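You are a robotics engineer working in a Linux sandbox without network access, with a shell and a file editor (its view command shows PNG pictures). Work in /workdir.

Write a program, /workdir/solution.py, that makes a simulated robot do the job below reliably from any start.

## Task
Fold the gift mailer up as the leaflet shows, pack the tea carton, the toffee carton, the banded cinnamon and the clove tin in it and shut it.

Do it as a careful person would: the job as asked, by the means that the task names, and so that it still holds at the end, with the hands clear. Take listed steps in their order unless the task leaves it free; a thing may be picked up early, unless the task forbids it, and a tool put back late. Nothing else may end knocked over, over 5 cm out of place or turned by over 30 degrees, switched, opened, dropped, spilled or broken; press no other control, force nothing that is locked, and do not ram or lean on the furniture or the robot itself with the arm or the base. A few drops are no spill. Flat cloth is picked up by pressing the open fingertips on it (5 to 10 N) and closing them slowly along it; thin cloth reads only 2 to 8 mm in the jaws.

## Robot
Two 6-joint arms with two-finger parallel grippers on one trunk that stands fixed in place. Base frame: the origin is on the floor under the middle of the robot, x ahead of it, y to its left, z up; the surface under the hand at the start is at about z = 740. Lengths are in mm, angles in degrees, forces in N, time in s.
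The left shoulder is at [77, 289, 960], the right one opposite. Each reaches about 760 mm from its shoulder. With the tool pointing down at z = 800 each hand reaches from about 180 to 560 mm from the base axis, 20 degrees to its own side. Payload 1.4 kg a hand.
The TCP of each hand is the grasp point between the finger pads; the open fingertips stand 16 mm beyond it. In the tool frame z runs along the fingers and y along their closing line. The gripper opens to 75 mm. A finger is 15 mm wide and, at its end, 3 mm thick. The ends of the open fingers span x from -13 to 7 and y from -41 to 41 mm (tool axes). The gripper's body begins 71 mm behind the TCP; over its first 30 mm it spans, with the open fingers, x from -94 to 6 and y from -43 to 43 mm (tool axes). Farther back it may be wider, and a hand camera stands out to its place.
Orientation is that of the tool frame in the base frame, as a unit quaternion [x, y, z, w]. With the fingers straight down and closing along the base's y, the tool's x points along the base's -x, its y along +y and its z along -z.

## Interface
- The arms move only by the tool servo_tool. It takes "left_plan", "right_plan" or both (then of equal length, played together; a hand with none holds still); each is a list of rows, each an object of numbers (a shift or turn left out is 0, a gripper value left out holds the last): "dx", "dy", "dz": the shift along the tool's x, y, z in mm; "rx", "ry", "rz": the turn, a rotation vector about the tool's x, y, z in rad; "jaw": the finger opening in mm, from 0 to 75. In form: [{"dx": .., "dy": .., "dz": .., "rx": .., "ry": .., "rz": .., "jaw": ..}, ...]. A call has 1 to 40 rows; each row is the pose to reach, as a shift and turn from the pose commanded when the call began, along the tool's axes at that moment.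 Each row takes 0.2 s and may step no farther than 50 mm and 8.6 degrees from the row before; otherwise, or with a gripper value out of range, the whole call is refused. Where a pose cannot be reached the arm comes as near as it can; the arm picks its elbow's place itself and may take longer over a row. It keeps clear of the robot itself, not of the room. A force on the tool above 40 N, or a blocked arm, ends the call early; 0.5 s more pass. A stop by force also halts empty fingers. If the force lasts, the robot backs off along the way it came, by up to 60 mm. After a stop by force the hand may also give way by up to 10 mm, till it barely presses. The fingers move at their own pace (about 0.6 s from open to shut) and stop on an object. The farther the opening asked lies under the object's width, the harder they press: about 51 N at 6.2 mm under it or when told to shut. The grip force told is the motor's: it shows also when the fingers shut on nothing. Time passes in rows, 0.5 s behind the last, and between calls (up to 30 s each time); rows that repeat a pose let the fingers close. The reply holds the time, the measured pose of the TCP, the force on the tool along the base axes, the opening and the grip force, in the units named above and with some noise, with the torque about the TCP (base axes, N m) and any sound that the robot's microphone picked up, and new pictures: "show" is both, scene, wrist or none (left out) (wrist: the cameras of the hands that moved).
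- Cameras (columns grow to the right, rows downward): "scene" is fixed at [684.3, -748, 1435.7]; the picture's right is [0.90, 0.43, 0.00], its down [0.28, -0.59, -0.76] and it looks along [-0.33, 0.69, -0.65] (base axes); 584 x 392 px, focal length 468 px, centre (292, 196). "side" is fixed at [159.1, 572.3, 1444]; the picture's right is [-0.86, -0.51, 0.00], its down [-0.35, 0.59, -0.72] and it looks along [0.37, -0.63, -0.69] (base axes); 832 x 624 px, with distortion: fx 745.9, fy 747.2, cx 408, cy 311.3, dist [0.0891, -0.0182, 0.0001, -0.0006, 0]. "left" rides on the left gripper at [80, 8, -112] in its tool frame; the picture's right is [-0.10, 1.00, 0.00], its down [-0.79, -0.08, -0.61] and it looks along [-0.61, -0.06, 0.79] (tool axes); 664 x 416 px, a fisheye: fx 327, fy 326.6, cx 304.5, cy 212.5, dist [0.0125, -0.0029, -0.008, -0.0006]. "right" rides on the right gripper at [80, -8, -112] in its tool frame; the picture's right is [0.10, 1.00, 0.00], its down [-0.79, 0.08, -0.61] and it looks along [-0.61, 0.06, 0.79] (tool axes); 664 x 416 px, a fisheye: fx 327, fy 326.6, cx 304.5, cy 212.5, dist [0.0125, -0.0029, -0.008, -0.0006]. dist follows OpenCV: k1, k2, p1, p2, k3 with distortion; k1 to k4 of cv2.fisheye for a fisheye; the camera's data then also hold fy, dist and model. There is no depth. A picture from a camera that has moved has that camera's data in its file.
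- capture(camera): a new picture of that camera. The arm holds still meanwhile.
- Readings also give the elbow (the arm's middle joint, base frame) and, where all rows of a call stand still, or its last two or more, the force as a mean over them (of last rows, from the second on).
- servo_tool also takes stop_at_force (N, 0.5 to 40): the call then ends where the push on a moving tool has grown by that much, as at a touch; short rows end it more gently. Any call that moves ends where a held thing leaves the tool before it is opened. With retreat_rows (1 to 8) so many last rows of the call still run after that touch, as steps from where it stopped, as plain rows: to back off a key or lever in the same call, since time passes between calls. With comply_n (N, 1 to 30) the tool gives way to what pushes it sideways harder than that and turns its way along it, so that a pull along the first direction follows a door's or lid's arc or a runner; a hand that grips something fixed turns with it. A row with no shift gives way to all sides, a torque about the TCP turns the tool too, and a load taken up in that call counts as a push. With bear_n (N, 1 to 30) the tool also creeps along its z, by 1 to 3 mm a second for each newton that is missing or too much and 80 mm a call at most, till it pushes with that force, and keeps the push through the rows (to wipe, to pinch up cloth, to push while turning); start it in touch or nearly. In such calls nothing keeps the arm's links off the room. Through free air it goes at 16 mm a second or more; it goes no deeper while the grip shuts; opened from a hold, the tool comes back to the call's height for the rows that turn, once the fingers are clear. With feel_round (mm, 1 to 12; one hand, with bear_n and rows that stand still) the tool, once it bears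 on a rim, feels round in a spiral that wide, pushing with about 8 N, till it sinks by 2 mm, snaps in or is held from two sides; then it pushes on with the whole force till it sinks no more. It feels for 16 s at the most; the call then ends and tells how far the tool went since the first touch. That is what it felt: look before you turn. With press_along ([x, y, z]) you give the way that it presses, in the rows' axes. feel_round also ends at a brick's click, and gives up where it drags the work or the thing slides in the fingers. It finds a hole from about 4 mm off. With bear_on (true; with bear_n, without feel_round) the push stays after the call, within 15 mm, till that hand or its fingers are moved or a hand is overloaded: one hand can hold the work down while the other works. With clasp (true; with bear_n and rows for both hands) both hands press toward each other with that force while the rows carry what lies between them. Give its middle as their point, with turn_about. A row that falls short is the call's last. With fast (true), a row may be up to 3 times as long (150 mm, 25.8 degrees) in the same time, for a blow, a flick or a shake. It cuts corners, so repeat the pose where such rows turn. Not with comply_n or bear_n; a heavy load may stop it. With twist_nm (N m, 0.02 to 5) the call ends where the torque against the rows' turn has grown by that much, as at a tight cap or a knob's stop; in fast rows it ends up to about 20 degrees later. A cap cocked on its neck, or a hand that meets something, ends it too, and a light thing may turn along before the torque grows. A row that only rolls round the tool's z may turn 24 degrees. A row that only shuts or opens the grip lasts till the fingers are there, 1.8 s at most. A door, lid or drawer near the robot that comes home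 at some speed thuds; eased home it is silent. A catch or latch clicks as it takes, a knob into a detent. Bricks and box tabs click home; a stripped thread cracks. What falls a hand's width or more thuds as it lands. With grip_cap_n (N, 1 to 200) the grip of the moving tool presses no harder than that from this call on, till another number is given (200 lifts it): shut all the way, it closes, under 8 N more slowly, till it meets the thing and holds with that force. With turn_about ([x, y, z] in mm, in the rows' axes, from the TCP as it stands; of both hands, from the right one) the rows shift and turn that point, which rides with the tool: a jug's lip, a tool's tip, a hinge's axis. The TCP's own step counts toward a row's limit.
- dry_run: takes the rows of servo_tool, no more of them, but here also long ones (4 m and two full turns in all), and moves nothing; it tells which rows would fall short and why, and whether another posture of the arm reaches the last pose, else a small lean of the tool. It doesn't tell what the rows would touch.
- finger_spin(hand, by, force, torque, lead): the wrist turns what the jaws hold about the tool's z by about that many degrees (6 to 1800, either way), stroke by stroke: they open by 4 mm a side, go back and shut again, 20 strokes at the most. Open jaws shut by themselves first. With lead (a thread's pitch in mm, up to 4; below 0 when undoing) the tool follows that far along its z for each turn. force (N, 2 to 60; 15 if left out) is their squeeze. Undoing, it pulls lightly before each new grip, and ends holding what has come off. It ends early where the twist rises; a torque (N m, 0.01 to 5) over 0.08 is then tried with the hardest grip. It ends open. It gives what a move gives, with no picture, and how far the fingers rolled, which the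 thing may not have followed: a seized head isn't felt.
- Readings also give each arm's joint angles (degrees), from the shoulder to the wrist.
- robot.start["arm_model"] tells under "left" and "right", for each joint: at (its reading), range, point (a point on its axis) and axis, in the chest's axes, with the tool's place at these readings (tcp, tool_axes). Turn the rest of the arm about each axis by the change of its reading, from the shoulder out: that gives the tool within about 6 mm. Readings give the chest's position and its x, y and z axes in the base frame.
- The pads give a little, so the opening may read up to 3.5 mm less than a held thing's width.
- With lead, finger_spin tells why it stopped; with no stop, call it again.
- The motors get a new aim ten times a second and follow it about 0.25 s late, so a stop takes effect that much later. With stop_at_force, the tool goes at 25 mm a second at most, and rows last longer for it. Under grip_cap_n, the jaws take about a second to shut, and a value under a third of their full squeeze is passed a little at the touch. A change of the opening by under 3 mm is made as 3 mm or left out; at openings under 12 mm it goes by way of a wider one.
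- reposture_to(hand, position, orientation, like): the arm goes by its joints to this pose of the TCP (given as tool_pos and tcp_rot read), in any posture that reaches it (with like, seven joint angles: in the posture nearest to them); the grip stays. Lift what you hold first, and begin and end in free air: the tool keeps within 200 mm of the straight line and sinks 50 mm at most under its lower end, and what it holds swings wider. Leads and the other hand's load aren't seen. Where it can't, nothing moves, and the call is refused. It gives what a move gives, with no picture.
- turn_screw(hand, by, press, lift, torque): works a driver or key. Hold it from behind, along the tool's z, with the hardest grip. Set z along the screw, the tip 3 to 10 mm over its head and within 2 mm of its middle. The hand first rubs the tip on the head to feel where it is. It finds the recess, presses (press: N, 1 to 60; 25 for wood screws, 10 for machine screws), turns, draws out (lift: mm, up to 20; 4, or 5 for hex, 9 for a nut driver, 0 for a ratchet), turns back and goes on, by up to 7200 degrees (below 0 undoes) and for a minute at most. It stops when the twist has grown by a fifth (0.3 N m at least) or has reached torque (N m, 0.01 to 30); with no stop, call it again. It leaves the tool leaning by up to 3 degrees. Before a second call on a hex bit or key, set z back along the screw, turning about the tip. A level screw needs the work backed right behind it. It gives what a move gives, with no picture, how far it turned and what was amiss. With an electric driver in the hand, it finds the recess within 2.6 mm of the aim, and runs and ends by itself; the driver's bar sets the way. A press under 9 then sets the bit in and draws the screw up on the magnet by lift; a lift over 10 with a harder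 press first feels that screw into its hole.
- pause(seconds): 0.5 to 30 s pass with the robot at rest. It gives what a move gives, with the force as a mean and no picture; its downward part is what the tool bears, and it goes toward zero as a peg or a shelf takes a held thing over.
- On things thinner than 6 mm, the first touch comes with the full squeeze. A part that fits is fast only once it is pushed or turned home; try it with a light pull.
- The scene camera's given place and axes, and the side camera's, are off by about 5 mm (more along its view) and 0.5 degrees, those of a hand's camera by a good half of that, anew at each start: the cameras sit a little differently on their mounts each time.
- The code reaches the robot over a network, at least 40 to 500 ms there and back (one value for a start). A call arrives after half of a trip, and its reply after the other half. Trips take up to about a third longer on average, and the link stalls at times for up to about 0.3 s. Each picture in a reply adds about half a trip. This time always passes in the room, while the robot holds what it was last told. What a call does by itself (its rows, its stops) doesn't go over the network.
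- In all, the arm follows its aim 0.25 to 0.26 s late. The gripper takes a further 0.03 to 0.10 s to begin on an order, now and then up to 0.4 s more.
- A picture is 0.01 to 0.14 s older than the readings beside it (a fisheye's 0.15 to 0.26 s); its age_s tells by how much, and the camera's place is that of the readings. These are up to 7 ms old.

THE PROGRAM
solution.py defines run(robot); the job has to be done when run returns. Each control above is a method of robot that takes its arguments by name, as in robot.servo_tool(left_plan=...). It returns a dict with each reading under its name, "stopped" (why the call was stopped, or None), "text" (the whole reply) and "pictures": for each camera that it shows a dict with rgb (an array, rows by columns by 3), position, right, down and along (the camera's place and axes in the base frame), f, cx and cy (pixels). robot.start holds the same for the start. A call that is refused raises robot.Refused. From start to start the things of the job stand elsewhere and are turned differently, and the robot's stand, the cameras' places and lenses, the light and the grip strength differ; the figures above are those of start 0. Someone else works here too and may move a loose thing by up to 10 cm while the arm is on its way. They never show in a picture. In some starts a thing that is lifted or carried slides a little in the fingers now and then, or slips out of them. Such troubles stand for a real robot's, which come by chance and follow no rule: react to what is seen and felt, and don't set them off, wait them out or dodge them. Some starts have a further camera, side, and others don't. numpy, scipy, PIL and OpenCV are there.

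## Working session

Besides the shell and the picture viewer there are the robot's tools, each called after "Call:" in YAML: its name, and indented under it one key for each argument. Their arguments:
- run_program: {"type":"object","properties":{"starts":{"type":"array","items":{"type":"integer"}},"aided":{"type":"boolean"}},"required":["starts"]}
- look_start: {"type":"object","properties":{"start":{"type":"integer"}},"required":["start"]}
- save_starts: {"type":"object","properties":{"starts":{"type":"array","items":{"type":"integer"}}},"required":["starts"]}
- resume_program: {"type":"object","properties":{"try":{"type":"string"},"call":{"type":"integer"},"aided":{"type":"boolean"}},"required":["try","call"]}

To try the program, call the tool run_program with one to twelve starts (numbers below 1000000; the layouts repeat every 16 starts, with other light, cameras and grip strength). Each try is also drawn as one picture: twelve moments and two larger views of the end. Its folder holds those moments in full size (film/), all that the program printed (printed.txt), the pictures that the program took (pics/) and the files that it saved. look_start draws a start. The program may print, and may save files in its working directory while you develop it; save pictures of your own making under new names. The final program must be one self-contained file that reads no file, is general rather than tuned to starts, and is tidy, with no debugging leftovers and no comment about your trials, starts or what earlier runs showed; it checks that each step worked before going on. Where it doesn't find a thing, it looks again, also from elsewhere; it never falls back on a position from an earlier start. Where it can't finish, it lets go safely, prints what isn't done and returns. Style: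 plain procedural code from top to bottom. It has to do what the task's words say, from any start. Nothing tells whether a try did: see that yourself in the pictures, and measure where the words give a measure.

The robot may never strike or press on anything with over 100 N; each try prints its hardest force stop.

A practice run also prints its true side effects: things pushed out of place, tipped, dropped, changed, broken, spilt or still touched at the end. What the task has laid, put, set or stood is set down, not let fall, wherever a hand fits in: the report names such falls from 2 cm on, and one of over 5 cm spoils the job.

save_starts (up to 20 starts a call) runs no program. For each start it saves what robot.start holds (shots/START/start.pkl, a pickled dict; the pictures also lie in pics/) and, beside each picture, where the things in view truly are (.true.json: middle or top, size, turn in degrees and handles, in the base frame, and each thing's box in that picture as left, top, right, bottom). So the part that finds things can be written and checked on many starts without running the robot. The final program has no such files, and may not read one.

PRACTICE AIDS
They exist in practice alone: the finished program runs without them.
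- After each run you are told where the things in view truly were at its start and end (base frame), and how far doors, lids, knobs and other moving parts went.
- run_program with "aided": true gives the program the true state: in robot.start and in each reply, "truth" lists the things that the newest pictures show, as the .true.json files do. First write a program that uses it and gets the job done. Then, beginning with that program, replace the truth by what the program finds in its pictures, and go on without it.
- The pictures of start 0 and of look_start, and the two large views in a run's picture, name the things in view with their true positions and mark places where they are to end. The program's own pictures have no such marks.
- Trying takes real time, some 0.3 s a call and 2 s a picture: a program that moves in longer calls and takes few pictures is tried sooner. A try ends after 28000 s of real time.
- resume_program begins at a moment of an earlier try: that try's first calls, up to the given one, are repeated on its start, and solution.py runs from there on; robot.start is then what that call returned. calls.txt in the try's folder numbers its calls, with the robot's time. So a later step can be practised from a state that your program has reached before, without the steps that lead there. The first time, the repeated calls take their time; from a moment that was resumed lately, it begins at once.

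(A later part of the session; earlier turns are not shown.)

```bash
cd /workdir && cat parts/30_move.py parts/35_goods.py parts/40_arrange.py
```

```text
# ------------------------------------------------------------------ moving
# The joints are soft, so a push is made by commanding each joint as much
# beyond its place as its spring needs to give the torque.

STIFFNESS = np.radians([80, 80, 80, 10, 10, 10.0])
FRICTION = np.array([0.3, 0.85, 0.5, 0.55, 0.35, 0.45]) + BACKLASH
TIP = np.array([-1.5, 0, 16])
NO_FORCE = np.zeros(3)
sounds = set()


class Trouble(Exception):
    """A step could not be done as planned."""


def note_readings(reply):
    sounds.update(re.findall(r"\w+", " ".join(re.findall(r"heard:(.*)", reply["text"]))))
    for hand, arm in arms.items():
        if hand + "_joint angles" in reply:
            arm["read"] = np.delete(np.array(reply[hand + "_joint angles"], float), 2)
        if hand + "_grip_width" in reply:
            arm["width"] = reply[hand + "_grip_width"]


def rest_where_read(hand):
    arm = arms[hand]
    arm.update(sent=arm["read"], planned=arm["read"], way=np.zeros(6), force=NO_FORCE,
               torque=np.zeros(6))


def take_up_command(robot, hand):
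    """Give an arm in free air its command outright, as a move that fell short leaves it unknown."""
    joints, arms[hand]["unsure"] = arms[hand]["sent"], False
    position, rot = forward(hand, joints)[:2]
    note_readings(robot.reposture_to(
        hand=hand, position=position.tolist(), like=np.insert(joints, 2, 0).tolist(),
        orientation=Rotation.from_matrix(rot).as_quat().tolist()))


def aim(along, camera_side):
    """Tool axes with the fingers along one way and the hand's camera toward another."""
    z = unit(along)
    x = unit(camera_side - z * dot(camera_side, z))
    return np.c_[x, np.cross(z, x), z]


def where(hand, point=TIP, which="read"):
    """The place of a point of the tool, and the tool's axes."""
    arm = arms[hand]
    joints = arm[which] - (arm["way"] * BACKLASH if which == "read" else 0)
    position, rot = true_tool(hand, joints, belief["values"])[:2]
    return position + rot @ point, rot


def solve(hand, place, rot, point=TIP):
    """The joint readings that bring a point of the tool to a place, and the room left."""
    goal = position = place - rot @ point
    asked = rot
    for _ in range(3):
        got, got_rot = true_tool(hand, inverse(hand, position, asked)[0], belief["values"])[:2]
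        position, asked = position + goal - got, rot @ got_rot.T @ asked
    return inverse(hand, position, asked)


def reach(hand, place, rot, point=TIP):
    """The joints for a pose; at the end of the arm's range the fingers point a little outward."""
    axis = unit(np.cross(rot[:, 2], (place - forward(hand, JOINT_ZERO)[2][0]) * (1, 1, 0)))
    for pitch in range(0, 31, 2):
        joints, room = solve(hand, place, turn(axis, pitch) @ rot, point)
        if room > 3:
            return joints
    raise Trouble(f"the {hand} hand cannot reach {np.round(place)}")


def command(hand, joints, force=NO_FORCE, point=TIP):
    """What to send so that the arm rests at these joints and pushes with this force."""
    arm = arms[hand]
    position, rot, pivots, axes = forward(hand, joints)
    torque = np.cross(axes, position + rot @ point - pivots) @ force / 1000
    way = np.clip(arm["way"] + (joints - arm["planned"]) / 0.1, -1, 1)
    arm.update(planned=joints, way=way, force=force, torque=torque)
    return np.clip(joints + way * FRICTION + torque / STIFFNESS, JOINT_LOW + 0.5, JOINT_HIGH - 0.5)


def path(hand, *stops, point=TIP, step=25):
    """Commands for straight moves through stops of (place, axes) or (place, axes, force)."""
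    legs = []
    place, rot = where(hand, point, "planned")
    force = arms[hand]["force"]
    for stop in stops:
        goal, goal_rot, goal_force = (*stop, NO_FORCE)[:3]
        swing = Rotation.from_matrix(goal_rot @ rot.T).as_rotvec()
        count = 1 + int(max(np.linalg.norm(goal - place) / step, np.linalg.norm(swing) / 0.09,
                            np.linalg.norm(goal_force - force) / 2.5))
        for part in np.arange(1, count + 1) / count:
            joints = reach(hand, place + (goal - place) * part,
                           Rotation.from_rotvec(swing * part).as_matrix() @ rot, point)
            legs.append((joints, force + (goal_force - force) * part))
        place, rot, force = goal, goal_rot, goal_force
    return [command(hand, joints, force, point) for joints, force in legs]


def swing_path(hand, joints):
    """Commands that take the arm by its joints to another posture."""
    start = arms[hand]["planned"]
    count = 1 + int(np.abs(joints - start).max() / 6)
    return [command(hand, start + (joints - start) * part)
            for part in np.arange(1, count + 1) / count]


def gap(hand, start, end):
    """The shift and turn between two commands, along the tool's axes at the first."""
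    (a, a_rot), (b, b_rot) = forward(hand, start)[:2], forward(hand, end)[:2]
    return np.r_[a_rot.T @ (b - a), Rotation.from_matrix(a_rot.T @ b_rot).as_rotvec()]


def short_rows(plans):
    """The hands' commands side by side, with rows put in between where a step is too long."""
    rows = [{hand: arms[hand]["sent"] for hand in plans}]
    for number in range(max(len(plan) for plan in plans.values())):
        last = rows[-1]
        row = {hand: plan[min(number, len(plan) - 1)] for hand, plan in plans.items()}
        gaps = np.array([gap(hand, last[hand], row[hand]) for hand in plans])
        parts = 1 + int(max(np.linalg.norm(gaps[:, :3], axis=1).max() / 42,
                            np.linalg.norm(gaps[:, 3:], axis=1).max() / 0.135))
        rows += [{hand: last[hand] + (row[hand] - last[hand]) * (part + 1) / parts
                  for hand in plans} for part in range(parts)]
    return rows[1:]


def send(robot, plans, jaws=None, settle=1, patience=5, **options):
    """Play the hands' commands together.

    Card that yields between the fingers reads as a thing lost from them, and a light knock as
    a load. Any stop slackens both arms, so they take up their commands again, gently, as often
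    as patience allows; after a load, only once.
    """
    moving, rows = list(plans), short_rows(plans)
    rows += rows[-1:] * settle
    for hand, jaw in (jaws or {}).items():
        arms[hand]["jaw"] = jaw
    while rows:
        calls = {hand + "_plan": [
            dict(zip(("dx", "dy", "dz", "rx", "ry", "rz"),
                     gap(hand, arms[hand]["sent"], row[hand]).tolist()), jaw=float(arms[hand]["jaw"]))
            for row in rows[:40]] for hand in rows[0]}
        reply = robot.servo_tool(**calls, **options)
        note_readings(reply)
        stop = re.search(r"row (\d+) \((\w+) hand\)(.*left the tool)?", reply["stopped"] or "")
        short = re.search(r"out of reach.*?row (\d+).*?short by (\S+) mm and (\S+)", reply["text"])
        cost = 1 if stop and (stop[3] or stop[2] not in moving) else 3
        if stop and patience >= cost:
            patience -= cost
            rest = rows[min(int(stop[1]), 40, len(rows)) - 1:]
            plans = {hand: [row.get(hand, arm["sent"]) for row in rest] for hand, arm in arms.items()}
            for hand, arm in arms.items():
                arm["sent"] = arm["read"]
                plans[hand][:1] = np.linspace(arm["read"], plans[hand][0], 6)[1:]
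            rows = short_rows(plans)
        elif reply["stopped"] or short and max(float(short[2]), float(short[3])) > 4.5:
            for hand in arms if reply["stopped"] else rows[0]:
                rest_where_read(hand)
            raise Trouble(f"a move ended early ({reply['stopped'] or 'out of reach'})")
        else:
            played = int(short[1]) if short else 40
            for hand, joints in rows[:played][-1].items():
                arms[hand]["sent"] = joints
                arms[hand]["unsure"] |= bool(short)
            rows = rows[played:]


def move(robot, hand, *stops, point=TIP, step=25, jaw=None, **options):
    jaws = None if jaw is None else {hand: jaw}
    send(robot, {hand: path(hand, *stops, point=point, step=step)}, jaws, **options)


def travel(robot, hand, place, rot, point=TIP, **options):
    """Go straight to a place, turning the tool the way that the wrist's range allows."""
    start, joints = where(hand, point, "planned")[0], arms[hand]["planned"]
    change = reach(hand, place, rot, point) - joints
    stops = [(start + (place - start) * part,
              true_tool(hand, joints + change * part, belief["values"])[1])
             for part in np.linspace(0, 1, 2 + int(np.abs(change).max() / 25))[1:]]
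    move(robot, hand, *stops, point=point, step=35, **options)


def follow(robot, hand, stops, point=TIP, most=8):
    """Go through stops of (place, axes, force, opening), making up for each lag by more force."""
    extra = NO_FORCE
    for place, rot, force, jaw in stops:
        move(robot, hand, (place, rot, force + extra), point=point, step=12, jaw=jaw)
        position, rot, pivots, axes = forward(hand, arms[hand]["read"])
        lever = np.cross(axes, position + rot @ point - pivots)
        give = lever.T @ (lever / STIFFNESS[:, None]) * np.radians(1) / 1000
        extra = extra + 0.7 * np.linalg.solve(give, place - where(hand, point)[0])
        extra *= min(1, most / np.linalg.norm(extra))


def set_jaws(robot, hand, jaw, cap=200):
    send(robot, {hand: [arms[hand]["sent"]] * 5}, {hand: jaw}, grip_cap_n=cap)
    return arms[hand]["width"]


def at(x, y, z):
    """A place in the mailer's axes, z counted from the table."""
    return np.r_[belief["values"][:2], TABLE] + toward(x, y, z)


def toward(x, y, z):
    return turn(Z, belief["values"][2]) @ (x, y, z)


def on(panel, point, angles=None):
    """Where a point of the flat blank is now, or would be with some creases at other angles."""
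    values = belief["values"].copy()
    for crease, angle in (angles or {}).items():
        values[CREASE[crease]] = angle
    rots, shifts = panel_frames(values)
    return rots[NAMES.index(panel)] @ point + shifts[NAMES.index(panel)]


def tool(along, camera_side):
    """Tool axes from two ways in the mailer's axes."""
    return aim(toward(*along), toward(*camera_side))


def fingertip(rot, way, jaw):
    """The tip, in the tool's axes, of the finger that stands farther along a way."""
    return TIP + Y * np.sign(rot[:, 1] @ way) * (jaw / 2 + 1.2)


def photograph(robot, name):
    reply = robot.capture(camera=name)
    note_readings(reply)
    return take_view(name, reply["pictures"][name])


def look(robot, *names, reaches=(12, 6, 4, 3, 3)):
    views = [photograph(robot, name) for name in names]
    for name in set(names) & set(SIDE):
        assume(PLAY[name], 0, JOINT_PLAY)
    fit_views(views, reaches)
    return views


# ---------------------------------------------------------- handling goods

GRIP = np.array([-4, 0, 8])
PITCH = 36
BULGES = np.array([(86, 0, -118), (-94, 43, -86), (-94, -43, -86), (0, 22, 16), (0, -22, 16)])


def holding(pitch=PITCH, roll=0):
    """The tool's axes in those of a good that it grips across its width."""
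    return turn(X, roll) @ turn(Y, -pitch) @ TOOL_DOWN


def grip_at(pose, hold, lift=0):
    return pose[:3] + (15 + lift) * Z, turn(Z, pose[3]) @ hold


def leeway(hand, place, rot, point=TIP):
    """How much room a pose leaves to the joints' limits, the trunk and the leaflet."""
    joints, spare = solve(hand, place, rot, point)
    position, rot = forward(hand, joints)[:2]
    bulges = position + BULGES @ rot.T
    return min(spare, np.maximum(bulges[:, 0] - TRUNK, bulges[:, 2] - 925).min(),
               charted(room["clear"], bulges[:3]).min() - 25)


def choose_grip(hand, name, pose, holds):
    """The good's pose, turned as its symmetry allows, and the first hold within reach."""
    poses = [pose + (0, 0, 0, spin) for spin in range(0, 360, 15 if name == "clove tin" else 180)]
    for hold in holds:
        rooms = [min(leeway(hand, *grip_at(turned, hold, lift), GRIP) for lift in (0, 80))
                 for turned in poses]
        if max(rooms) > 10:
            return poses[np.argmax(rooms)], hold
    return None


def take(robot, hand, name, holds):
    """Look at a good from close above and grip it; its pose and the hold, or None."""
    width = GOODS[name][1]
    for _ in range(3):
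        grip = choose_grip(hand, name, room[name], holds)
        if grip is None:
            return None
        pose, hold = grip
        travel(robot, hand, *grip_at(pose, hold, 80), GRIP, jaw=75, settle=2)
        seen = find_good([photograph(robot, hand)], name, pose[2] - TABLE, pose[:3])
        if seen is None:
            return None
        room[name] = seen
        say('seen',name,seen,T.get(name,{}).get('centre'),T.get(name,{}).get('yaw'))
        change = np.r_[seen[:3] - pose[:3], wrap(seen[3] - pose[3], 180) * (name != "clove tin")]
        pose = pose + change
        if np.abs(change).max() > 20 or leeway(hand, *grip_at(pose, hold), GRIP) < 8:
            continue
        move(robot, hand, grip_at(pose, hold, 24), point=GRIP, step=18, jaw=min(width + 28, 75))
        move(robot, hand, grip_at(pose, hold), point=GRIP, step=5)
        if abs(set_jaws(robot, hand, 0, cap=10) - width) < 6:
            rep('held',hand,GRIP)
            return pose, hold
        rep('missed',hand,GRIP)
        set_jaws(robot, hand, 75)
        move(robot, hand, grip_at(pose, hold, 80), point=GRIP)
    return None


def set_down(robot, hand, name, pose, hold):
    move(robot, hand, grip_at(pose, hold, 16), point=GRIP, step=12, settle=2, patience=0)
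    move(robot, hand, grip_at(pose, hold, -1), point=GRIP, step=5, settle=2, patience=0)
    set_jaws(robot, hand, GOODS[name][1] + 8)
    room[name] = pose
    move(robot, hand, grip_at(pose, hold, 25), point=GRIP, step=10, settle=0)


# ------------------------------------------------------------ making room

CENTRE = np.array([45, 0, 0])
WORK = 438
ANY_HOLD = [holding(pitch, roll) for roll in (0, 9, -9) for pitch in (PITCH, 20, 0, -20)]


def shoulder(hand):
    return np.array([60, 300 * SIDE[hand], TABLE])


def nearest_hand(place):
    return "left" if place[1] > -30 else "right"


def overview(robot, swing, pitch):
    """Pictures of the table from both hands, held high and swung outward by so many degrees."""
    for hand, side in SIDE.items():
        heading = turn(Z, swing * side)
        travel(robot, hand, shoulder(hand) + heading @ (250, 0, 250), heading @ holding(pitch),
               jaw=75, settle=3)
    return [photograph(robot, hand) for hand in SIDE]


def fixed_cameras(robot):
    return [name for name in robot.start["pictures"] if name not in SIDE]


def survey(robot):
    """Find the blank, learn the errors of cameras and arms from it, and chart the table."""
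    close = overview(robot, -25, 25)
    for pose in ((10, 5), (35, 20), (-5, 45)):
        close += overview(robot, *pose)
        fixed = [photograph(robot, name) for name in fixed_cameras(robot)]
        place, match = find_blank(fixed + close)
        say('blank',place,match)
        if match > 0.5:
            break
    else:
        raise Trouble("the mailer's blank was not found")
    for hand in SIDE:
        fit_fingertips([view for view in close if view["name"] == hand])
    assume(PLACE, place, np.array([15, 15, 4]))
    fit_views(fixed)
    fit_views(close, (40, 30, 20, 12, 6, 4, 3, 3))
    map_table(fixed + close)
    return fixed + close


def search(robot, names, views=()):
    """Find goods on the table, looking from more and more places."""
    for pose in ((0, 15), (35, 15), (-35, 15), (10, 40), None):
        found = {name: find_good(views, name) for name in names if views}
        room.update({name: seen for name, seen in found.items() if seen is not None})
        names = [name for name in names if found.get(name) is None]
        if not names:
            return
        if pose:
            views = overview(robot, *pose) + [photograph(robot, "scene")]
    raise Trouble("not found: " + ", ".join(names))


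def work_place():
    """Where the blank's middle can lie before the robot, clear of the leaflet and the edge."""
    places = np.outer(np.arange(348, 484, 4.0), X)
    ahead = charted(room["clear"], places[:, None] + [(241, y, 0) for y in (-90, 0, 90)]).min(axis=1)
    behind = charted(room["table"], places[:, None] + [(-175, y, 0) for y in (-200, 200)]).max(axis=1)
    cost = (np.abs(places[:, 0] - WORK) + 9 * np.maximum(16 - ahead, 0)
            + 3 * np.maximum(8 - behind, 0) + 999 * (ahead == 0))
    return places[cost.argmin()]


def astray():
    """The shift and turn that would bring the mailer to its place, and how much is too much.

    Close to the trunk the flat blank lies askew, which leaves a hand room at its front edge.
    Once the lid stands up, clear of the leaflet, the mailer can move out.
    """
    ahead = room["middle"][0]
    yaw = np.interp(ahead, (360, 408), (33, 0))
    if folded("front") > 50:
        ahead, yaw = WORK if folded("back") > 60 else ahead, 0
    shift = (ahead * X - at(*CENTRE)) * (1, 1, 0)
    return shift, wrap(yaw - belief["values"][2]), np.interp(ahead, (365, WORK), (7, 11))


def swept():
    """How far each cell is from all that the blank, and later the hands, will pass over."""
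    start, shift = belief["values"][PLACE], astray()[0]
    passed = np.any([footprint(start + shift * part) for part in np.linspace(0, 1, 12)], axis=0)
    return CELL * distance_transform_edt(~passed & (np.abs(GRID[..., 1]) > 300))


def draw_near(robot, hand, name):
    """Slide a good that lies too far off or too close in for a grip, by a finger on its top."""
    out = unit((room[name][:3] - shoulder(hand)) * (1, 1, 0)) if room[name][0] > 300 else -X
    top = GOODS[name][2] * Z
    rots = [aim(out * slope - Z, np.cross(Z, out) * SIDE[hand]) for slope in (0.4, 0.6, 0.8, 1, 1.3)]
    rot = next((rot for rot in rots if leeway(hand, room[name][:3] + 20 * out + top, rot) > 10), rots[-1])
    travel(robot, hand, room[name][:3] - 15 * out + 90 * Z, rot, jaw=75, settle=2)
    seen = find_good([photograph(robot, hand)], name, near=room[name][:3])
    if seen is None:
        return
    place = seen[:3] + top - 4 * out
    others = np.array([room[other][:3] for other in GOODS if other != name])
    length = np.clip(np.linalg.norm(place - shoulder(hand)) - 500, 40, 170)
    ends = [place - length * turn(Z, angle) @ out for angle in (0, 20, -20, 40, -40)]
    end = max(ends, key=lambda end: min(90, np.linalg.norm(
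        np.linspace(place, end, 8)[2:, None] - others, axis=2).min()))
    hold_down(robot, hand, place, rot, 5, 0)
    pull = 2.5 * unit(end - place) - 5 * Z
    move(robot, hand, (place, rot, pull), (end, rot, pull), step=8, settle=2)
    room[name] = np.r_[where(hand)[0][:2], TABLE, seen[3]]
    lift_off(robot, hand, 70)


def set_aside(robot, hand, name, distance):
    """Carry a good, low over the table, to a free spot beside the work."""
    free = ((distance > 80) & (room["table"] > 55) & (GRID[..., 0] > 348)
            & (np.linalg.norm((GRID - shoulder(hand))[..., :2], axis=2) < 470))
    for other in set(GOODS) - {name}:
        free &= np.linalg.norm((GRID - room[other][:3])[..., :2], axis=2) > 115
    if not free.any():
        raise Trouble(f"there is no free spot for the {name}")
    spot = min(GRID[free], key=lambda spot: np.linalg.norm(spot - room[name][:3]))
    grip = take(robot, hand, name, ANY_HOLD)
    if grip is None:
        return False
    goal, hold = np.r_[spot[:2], TABLE, 0], grip[1]
    move(robot, hand, grip_at(*grip, 32), point=GRIP, step=12, settle=0, patience=0)
    travel(robot, hand, *grip_at(goal, hold, 32), GRIP, settle=0, patience=0)
    set_down(robot, hand, name, goal, hold)
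    move(robot, hand, grip_at(goal, hold, 90), point=GRIP, settle=0)
    return True


def make_ready(robot, name):
    """See to it that a good lies out of the way, where it can be gripped for packing."""
    distance = swept()
    for _ in range(6):
        pose = room[name]
        hand = nearest_hand(pose)
        if (charted(distance, corners(name, pose)).min() > 35
                and choose_grip(hand, name, pose, [holding()])):
            return
        try:
            if choose_grip(hand, name, pose, ANY_HOLD) is None:
                draw_near(robot, hand, name)
            elif set_aside(robot, hand, name, distance):
                return
            else:
                search(robot, [name])
        except Trouble as trouble:
            recover(robot, trouble)
            search(robot, [name])
    raise Trouble(f"the {name} could not be set ready")


def recover(robot, trouble):
    """After a move that went wrong, set down what is held, let go and take both hands away."""
    print("trouble:", trouble)
    say('RECOVER',trouble)
    for hand, side in SIDE.items():
        place, rot = where(hand)
        with suppress(Trouble):
            if arms[hand]["jaw"] == 0 and arms[hand]["width"] > 20:
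                place[2] = TABLE + 8
            move(robot, hand, (place, rot), step=8, settle=2)
        with suppress(Trouble):
            set_jaws(robot, hand, min(arms[hand]["width"] + 20, 75))
        with suppress(Trouble):
            if place[2] < TABLE + 150:
                back = 60 * rot[:, 2] * (rot[0, 2] < 0, 1, 1)
                move(robot, hand, (place - back + 40 * Z, rot), step=12)
        with suppress(Trouble):
            travel(robot, hand, np.array([350, 260 * side, TABLE + 240]), holding(10))
        with suppress(robot.Refused):
            take_up_command(robot, hand)


def still_there(robot, hand):
    """Look from above whether the mailer is where it was last seen."""
    before = at(0, 0, 0)
    doubt(PLACE, (3, 3, 1))
    return misfit(look(robot, hand)) < 0.08 and np.linalg.norm(at(0, 0, 0) - before) < 15


def best_stroke(strokes):
    """Of strokes (hand, places, cost), the one that gets farthest, and tool axes for it.

    A finger that is pushed away from the robot digs into the table, so pulls are preferred.
    """
    plans = []
    for (hand, places, cost), pitch, spin in product(strokes, (0, 22), (0, -45, 45, -90, 90)):
        rot = turn(Y, -pitch) @ turn(Z, spin) @ TOOL_DOWN
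        good = list(takewhile(lambda place: charted(room["table"], place) > 30
                              and leeway(hand, place, rot) > 12, places))
        if len(good) > 3:
            away = max(unit(good[-1] - good[0])[0], 0)
            cost += abs(spin) / 200 + pitch / 8 + away * (3 + pitch)
            plans.append((len(good) - cost, hand, np.array(good), rot))
    if not plans:
        raise Trouble("the blank lies out of reach")
    return max(plans, key=lambda plan: plan[0])[1:]


def drag_blank(robot, shift):
    """Press two fingertips on the blank and slide it as far as one hand can, up to a shift."""
    shifts = np.linspace(0 * shift, 1.15 * shift, 16)
    hand, places, rot = best_stroke(
        (hand, at(x, y, CARD) + shifts, np.hypot(x - CENTRE[0], y) / 30)
        for hand in SIDE for x in (-50, 0, 50, 120, 185) for y in (-45, 0, 45))
    travel(robot, hand, places[0] + 75 * Z, rot, jaw=75, settle=2)
    if still_there(robot, hand):
        pull = 6 * unit(shift) - 12 * Z
        hold_down(robot, hand, places[0], rot, 12, 75)
        move(robot, hand, (places[0], rot, pull), (places[-1], rot, pull), step=11, settle=3)
        rep(('dragged',len(places),local(places[0]),local(places[-1])),hand)
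        lift_off(robot, hand, 100)


def swing_blank(robot, angle):
    """Pin the blank's middle with one hand, and push it round by an edge with the other."""
    middle, way, strokes = at(*CENTRE), np.sign(angle), []
    for x, y in ((58, 205), (-58, -205), (252, -93)):
        arc = [middle + turn(Z, part) @ (at(x, y * way, 0) - middle)
               for part in np.r_[-5 * way, -2.5 * way, steps(0, angle, 4)]]
        strokes += [(hand, list(takewhile(lambda place: side * (place - middle)[1] > 60, arc)), 0)
                    for hand, side in SIDE.items()]
    hand, places, rot = best_stroke(strokes)
    pin = aim(np.array([0.4, 0.6 * SIDE[hand], -1]), -X)
    travel(robot, OTHER[hand], middle + 80 * Z, pin, jaw=75, settle=2)
    if not still_there(robot, OTHER[hand]):
        return
    hold_down(robot, OTHER[hand], middle + CARD * Z, pin, 8, 0)
    travel(robot, hand, places[0] + 60 * Z, rot, jaw=0)
    hold_down(robot, hand, places[0], rot, 5, 0)
    stops = [(place, rot, 2 * push - 5 * Z) for place, push in zip(places, unit(np.gradient(places, axis=0)))]
    move(robot, hand, *stops[:-1], step=12, settle=2)
    follow(robot, hand, [(*stop, 0) for stop in (stops[-2], stops[-1], stops[-1])], most=4)
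    rep(('swung',len(places),local(places[0]),local(places[-1])),hand)
    move(robot, hand, (places[-2], rot), (places[-2] + 80 * Z, rot), step=20)
    lift_off(robot, OTHER[hand], 80)


def lay_blank(robot):
    """Slide and turn the blank till it lies at the work place."""
    for tolerance in [1] * 9 + [1.4] * 7:
        shift, angle, slack = astray()
        askew = abs(angle) > 4 * tolerance
        try:
            if np.linalg.norm(shift / (slack, 18, 1)) > tolerance + askew * (shift[0] > -slack):
                drag_blank(robot, shift)
            elif askew:
                swing_blank(robot, angle)
            else:
                return
        except Trouble as trouble:
            recover(robot, trouble)
        views = overview(robot, -25, 25) + [photograph(robot, "scene")]
        assume(PLACE, find_blank(views)[0], np.array([8, 8, 3]))
        fit_views(views)
    raise Trouble("the blank could not be laid straight")
```

```bash
cd /workdir && cat parts/50_fold.py
```

```text
# ----------------------------------------------------------------- folding

DWELL = 10
CORNER = np.array([4, 0, 16])


def hold_down(robot, hand, place, rot, force, jaw):
    move(robot, hand, (place + 60 * Z, rot), (place + 15 * Z, rot), jaw=jaw, step=30)
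    move(robot, hand, (place, rot), (place, rot, -force * Z), step=5.5)


def lift_off(robot, hand, height=60, jaw=None):
    place, rot = where(hand, which="planned")
    move(robot, hand, (place, rot), (place + height * Z, rot), jaw=jaw)


def peel(robot, hand, panel, edge, rot, angle, squeeze):
    """Raise a flat panel: one finger bears behind its crease, the other rolls its edge up."""
    out = toward(*PANELS[panel][1])
    hinge, press = np.cross(out, Z), -(11 + 1.15 * squeeze) * (Z + 0.17 * out)
    rot = turn(hinge, -2) @ rot
    move(robot, hand, (on(panel, edge) - 32.5 * out + 25 * Z, rot), jaw=75, step=35, settle=2)
    glance(robot, hand)
    place = on(panel, edge) - 32.5 * out
    move(robot, hand, (place, rot), (place, rot, -12 * Z), step=10)
    point = fingertip(rot, -out, 75)
    place, rot = where(hand, point)
    move(robot, hand, (place, rot, press), (place, turn(hinge, -1) @ rot, press), point=point)
    point = fingertip(rot, -out, set_jaws(robot, hand, 50, cap=squeeze))
    rep('shut',hand)
    place, rot = where(hand, point)
    stops = [(place, turn(hinge, part) @ rot, press) for part in np.linspace(0, angle, 16)]
    move(robot, hand, *stops, point=point)
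    rep('rolled',hand)
    held = arms[hand]["width"] > 52.5
    place, rot = stops[-1][:2]
    set_jaws(robot, hand, 75)
    move(robot, hand, (place, rot), (place + 15 * Z + 5 * out, rot),
         (place + 70 * Z, turn(hinge, -angle) @ rot), point=point)
    if not held:
        raise Trouble(f"the fingers slipped off the {panel} wall")


def against(crease, panel, spot, angle, rot, moment):
    """A stop that holds a crease at an angle by a spot of a panel, against a moment in N mm."""
    place = on(panel, spot, {crease: angle})
    way = on(panel, spot, {crease: angle + 1}) - place
    return place, rot, way * np.radians(moment) / dot(way, way)


def steps(first, last, step=9):
    return np.linspace(first, last, 2 + int(abs(last - first) / step))


def pinch(robot, hand, cap):
    """Shut the fingers on card."""
    if not 1 < set_jaws(robot, hand, 0, cap) < 9:
        raise Trouble(f"the {hand} fingers missed the card")


def hold_base(robot):
    hold_down(robot, "left", at(34, 62, CARD), aim(-0.55 * Y - Z, Y), 17, 0)


def front_grip(angle, tip=0):
    """A grip on the front wall at an angle, with the base tipped up about the back crease."""
    hinge, axis = at(56.5, 0, CARD / 2), toward(0, 1, 0)
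    place = on("front", (-91, -40, 0), {"front": angle})
    return (hinge + turn(axis, tip) @ (place - hinge),
            turn(axis, angle + tip - 90) @ tool((0, 0.8, -1), (0, -1, 0)))


def overfold_front(robot):
    """Turn the gripped front wall in over the base, hold it there to set, and let it go."""
    move(robot, "right", *[(*front_grip(angle), -3 * Z) for angle in steps(82, 128, 7)],
         front_grip(128))
    rot = front_grip(128)[1]
    set_jaws(robot, "right", 20)
    point = fingertip(rot, toward(-1, 0, 0), 20)

    def stop(angle, moment):
        return against("front", "front", (-103, -40, -3), angle, rot, moment)

    place = stop(146, 0)[0]
    move(robot, "right", stop(126, 240), stop(136, 280), (place, rot, toward(3, 0, -8)),
         (place, rot, toward(4, 0, -12)), point=point, step=5)
    robot.pause(seconds=DWELL)
    move(robot, "right", *[stop(angle, 0) for angle in steps(142, 125)], point=point, step=12)
    stops = [(stop(angle, 0)[0], front_grip(angle)[1]) for angle in steps(120, 80)]
    move(robot, "right", *stops, point=point, jaw=35)
    lift_off(robot, "right", 70)


def fold_front(robot):
    """Push the front wall up by its raised edge, against a finger in line; grip and overfold it."""
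    def scoop(angle):
        force = between(angle, {16: (6.5, 0, 0.8), 26: (6.8, 0, 0.8), 45: (5.5, 0, 0.3), 66: (4.5, 0, 0)})
        return on("front", (-119.2, -30, -CARD / 2), {"front": angle}), rot, toward(*force)

    brace = at(42, -10, CARD), tool((-0.4, -1.1, -1), (0, 1, 0))
    hold_down(robot, "left", *brace, 21, 0)
    move(robot, "left", (*brace, toward(-2.5, 0, -21)))
    rot, start = front_grip(82)[1], min(folded("front"), 60)
    place = scoop(start)[0]
    pad = fingertip(rot, toward(-1, 0, 0), 72.6) - min(16, (place[2] - TABLE - 6) / 0.78) * Z
    move(robot, "right", (place + toward(-12, -20, 75), rot), (place + toward(-12, 0, 0), rot),
         point=pad, jaw=75, step=18)
    move(robot, "right", (place, rot), *[scoop(angle) for angle in steps(start, 66, 5)], point=pad)
    move(robot, "right", front_grip(82), jaw=25, step=6, grip_cap_n=30)
    pinch(robot, "right", 30)
    lift_off(robot, "left", 70)
    hold_base(robot)
    doubt(PLACE, (8, 8, 3))
    assume(CREASE["front"], 80, 5)
    look(robot, "left", "right")
    overfold_front(robot)
    lift_off(robot, "left", 90)


def crease_back(robot):
    """Hold the back wall down and tip the base up by the front wall. Ends with the base held."""
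    hold_down(robot, "left", at(83, 60, CARD), tool((-0.05, -0.4, -1), (0, 1, 0)), 14, 0)
    place, rot = front_grip(folded("front"))
    move(robot, "right", (place + toward(0, -50, 85), rot), jaw=40, step=35)
    move(robot, "right", (place, rot), front_grip(82), step=20, settle=2)
    pinch(robot, "right", 30)
    tips = [front_grip(82 - 0.68 * tip, tip) for tip in np.linspace(0, 75, 11)]
    move(robot, "right", *tips, *tips[:4:-1])
    lift_off(robot, "left", 130)
    move(robot, "right", *tips[4::-1])
    hold_base(robot)
    doubt(PLACE, (8, 8, 3))
    assume(CREASE["front"], 79, 5)
    assume(CREASE["back"], 23, 6)
    look(robot, "left", "right")
    let_go(robot, "right", 40)


def between(value, table):
    """Read off a table of {value: point} by straight lines."""
    return np.array([np.interp(value, list(table), column) for column in zip(*table.values())])


def fold_back(robot):
    """Sweep the lid up from behind: first with the base held, then on with a side wall held."""
    def stop(angle, moment):
        along = between(angle, {20: (0.5, 0.75, -0.45), 45: (0.25, 0.88, -0.4),
                                75: (-0.1, 0.95, -0.28), 100: (-0.2, 0.85, -0.45),
                                135: (0, 0.75, -0.65)})
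        spot = between(angle, {20: (250, -88, -7), 70: (242, -85, -7), 85: (205, -85, -9),
                               110: (136, -85, -13), 146: (131, -85, -15)})
        return against("back", "back", spot, angle, tool(along, (-1, 0, 0)), moment)

    point, start = TIP - 27 * Z, min(folded("back") - 4, 65)
    place, rot, _ = stop(start, 0)
    move(robot, "right", (at(30, -200, 130), rot), (place - 60 * rot[:, 2] + toward(-20, -30, 15), rot),
         (place - 45 * rot[:, 2], rot), (place, rot), point=point, jaw=0)
    move(robot, "right", *[stop(angle, 220) for angle in steps(start, 70)], point=point, step=15)
    robot.pause(seconds=3)
    move(robot, "right", *[stop(angle, 0) for angle in steps(65, 30)], point=point)
    lift_off(robot, "left", 90)
    hold_down(robot, "left", at(0, 205, CARD), tool((0, -0.7, -1), (0, 1, 0)), 20, 75)
    move(robot, "right", *[stop(angle, 220) for angle in steps(30, 105, 5)], point=point, step=15)
    place, rot, _ = stop(146, 0)
    move(robot, "right", *[stop(angle, 220) for angle in steps(105, 146, 3)],
         (place, rot, toward(-4.5, 0, -13.5)), point=point, step=15)
    robot.pause(seconds=DWELL)
    peek(robot, "scene",'back max')
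    place, rot, _ = stop(72, 0)
    move(robot, "right", *[stop(angle, 0) for angle in steps(142, 72, 6)],
         (place + toward(-10, -70, 10), stop(30, 0)[1]), point=point)
    lift_off(robot, "left")


def front_hold(hand):
    side = SIDE[hand]
    return at(-56.5, 48 * side, 44), tool((0, -side, -1), (0, side, 0))


def hold_front(robot, hand, bear=13):
    """Grip the front wall, set it upright and bear down on it."""
    side, (place, rot) = SIDE[hand], front_hold(hand)
    wall = on("front", (-101, 48 * side, 0))
    move(robot, hand, (wall + toward(0, 60 * side, 85), rot), jaw=45, step=35)
    move(robot, hand, (wall, rot), step=20, settle=2)
    pinch(robot, hand, 35)
    move(robot, hand, (place, rot), settle=2)
    move(robot, hand, (place, rot, -bear * Z))
    assume(CREASE["front"], 90, 2)
    glance(robot, OTHER[hand])


def glance(robot, hand):
    """Make sure from one hand that the mailer is still where it was."""
    before = at(0, 0, 0)
    doubt(PLACE, (4, 4, 2))
    if misfit(look(robot, hand)) > 0.05 or np.linalg.norm(at(0, 0, 0) - before) > 22:
        raise Trouble("the mailer has moved")


def let_go(robot, hand, jaw, back=80):
    """Take the push off, open the fingers and draw them back."""
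    place, rot = where(hand)
    move(robot, hand, (place, rot), settle=2)
    set_jaws(robot, hand, jaw)
    move(robot, hand, (place + 10 * Z - back * rot[:, 2], rot))


def stand_by(robot, *hands):
    """Take hands out to their own sides, where their cameras see the whole mailer."""
    middle = np.maximum(at(-30, 0, 215), (300, -np.inf, 0))
    plans = {hand: path(hand, (middle + 205 * SIDE[hand] * Y,
                               aim(np.array([0.15, -0.75 * SIDE[hand], -0.65]), -X)), step=35)
             for hand in hands}
    send(robot, plans, dict.fromkeys(hands, 75), settle=3)
    for hand in hands:
        if arms[hand]["unsure"]:
            take_up_command(robot, hand)


def ear_tool(hand, wall, angle):
    poses = {"front": {0: (0.45, -0.58, -0.8, -0.3, 1, 0), 90: (0.15, -0.7, -0.7, -0.25, 1, 0),
                       150: (0.05, -0.65, -0.72, -0.15, 1, 0)},
             "back": {10: (-0.1, -0.75, -0.65, -1, 0, 0), 50: (0.3, -0.72, -0.65, -1, 0, 0),
                      90: (0.8, -0.65, -0.65, -1, 0, 0), 150: (1, -0.6, -0.68, -1, 0, 0)}}[wall]
    return tool(*between(angle, poses).reshape(2, 3) * (1, SIDE[hand], 1))


def fold_ear(robot, hand, wall):
    """Push an ear round, low down so that its wall stays put, and hold it there to set."""
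    side, ear, end = SIDE[hand], f"{hand} {wall} ear", 1 if wall == "back" else -1

    def stop(angle, moment):
        return against(ear, ear, (79 * end, 136 * side, -5), angle, ear_tool(hand, wall, angle),
                       moment)

    start = folded(ear)
    place, rot, _ = stop(start - 32, 0)
    move(robot, hand, (place + toward(0, 75 * side, 75), rot),
         (place + toward(0, 20 * side, 15), rot), jaw=0, step=35)
    move(robot, hand, (place, rot), *[stop(angle, 65) for angle in steps(start, 152, 8)], step=10)
    robot.pause(seconds=DWELL)

    rot = stop(120, 0)[1]
    stops = [(stop(angle, 0)[0], rot) for angle in steps(135, 80, 15)]
    move(robot, hand, *stops, (stops[-1][0] + toward(-10, 65 * side, 60), rot))


def stand_lid_up(robot, hand):
    """Push the back wall upright by the tuck flap; its crease's friction then keeps it there."""
    side = SIDE[hand]
    rot = tool((0.15, -0.8 * side, -0.6), (-1, 0, 0))

    def stop(angle, moment):
        return against("back", "back", (262, 68 * side, -9), angle, rot, moment)

    start = folded("back") - 7
    place = stop(start, 0)[0]
    move(robot, hand, (at(20, 175 * side, 250), rot), (place - 75 * rot[:, 2], rot), (place, rot),
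         jaw=0, step=35)
    move(robot, hand, *[stop(angle, 90) for angle in steps(start, 93, 3)], step=12)
    place = stop(83, 0)[0]
    move(robot, hand, (place, rot), (place - 75 * rot[:, 2], rot), (at(0, 175 * side, 250), rot))


def side_tool(hand, lean, pitch=0.55):
    """Fingers that close across a side wall, leaning out from the mailer by so many degrees."""
    return turn(toward(SIDE[hand], 0, 0), -lean) @ tool((pitch, 0, -1), (-1, 0, 0))


def roll_side(robot, hand):
    """Lift a side upright and roll its end over the ears.

    The upper finger draws away from the creases as it pushes, so that both of them bend.
    """
    side = SIDE[hand]

    def stop(outer, top, inner, lever, force, lean=55, jaw=56):
        angles = {f"{hand} outer": outer, f"{hand} top": top, f"{hand} inner": inner}
        place = on(f"{hand} inner", (0, (173 + lever) * side, -2), angles)
        way, rot = np.radians(outer + top + inner + 65), side_tool(hand, lean)
        return (place + rot[:, 1] * np.sign(rot[:, 1] @ toward(0, side, 0)) * jaw / 2, rot,
                force * toward(0, side * np.cos(way), np.sin(way)), jaw)

    rot = side_tool(hand, 55)
    move(robot, hand, (at(0, 255 * side, 90), rot), (at(0, 250 * side, 22), rot), point=CORNER,
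         jaw=0, step=35)
    lifts = [stop(outer, 4, 31, 40 - 0.38 * outer, 1, jaw=0)[:3] for outer in steps(0, 58, 15)]
    move(robot, hand, (at(0, 245 * side, 5), rot), (at(0, 215 * side, 5), rot), *lifts,
         point=CORNER, step=10)
    for jaw in (20, 40, 56):
        move(robot, hand, stop(58, 4, 31, 17, 0.6, jaw=jaw)[:3], point=CORNER, jaw=jaw, settle=0)
    follow(robot, hand, [
        stop(75, 4, 33, 16, 1.2), stop(90, 6, 38, 16, 2.5), stop(90, 12, 48, 18, 4, 52),
        stop(90, 25, 50, 21, 4, 45), stop(90, 42, 50, 24, 3.7, 36), stop(90, 60, 50, 28, 3.3, 25),
        stop(88, 76, 50, 33, 3, 12), stop(86, 84, 54, 40, 2.7, 3, 50)], CORNER)


def seat_tabs(robot, hand):
    """Squeeze a rolled side shut, and press its tabs into their slots with the palm."""
    side, palm, rot = SIDE[hand], np.array([5, 0, -71]), side_tool(hand, 0, 1.1)
    place, inward = at(-32, 99 * side, 71), toward(0, -side, 0)
    if where(hand)[0][2] > TABLE + 120:
        move(robot, hand, (at(5, 95 * side, 105), side_tool(hand, 0)), point=CORNER, jaw=38, step=35)
    move(robot, hand, (at(5, 85 * side, 20), side_tool(hand, 0), -2 * Z), point=CORNER, jaw=38)
    move(robot, hand, (place + 12 * inward, rot, -Z), point=palm, jaw=33, step=12)
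    sounds.clear()
    for force in (14, 18, 22):
        move(robot, hand, (place, rot, inward), point=palm, jaw=0, grip_cap_n=21 + force, settle=7)
        move(robot, hand, (place, rot, inward - force * Z), point=palm)
        set_jaws(robot, hand, 9)
        set_jaws(robot, hand, 14)
        if "click" in sounds:
            break
    move(robot, hand, (place, rot), (place + 30 * Z, side_tool(hand, 0)), point=palm, jaw=25)
    let_go(robot, hand, 25, 55)
```

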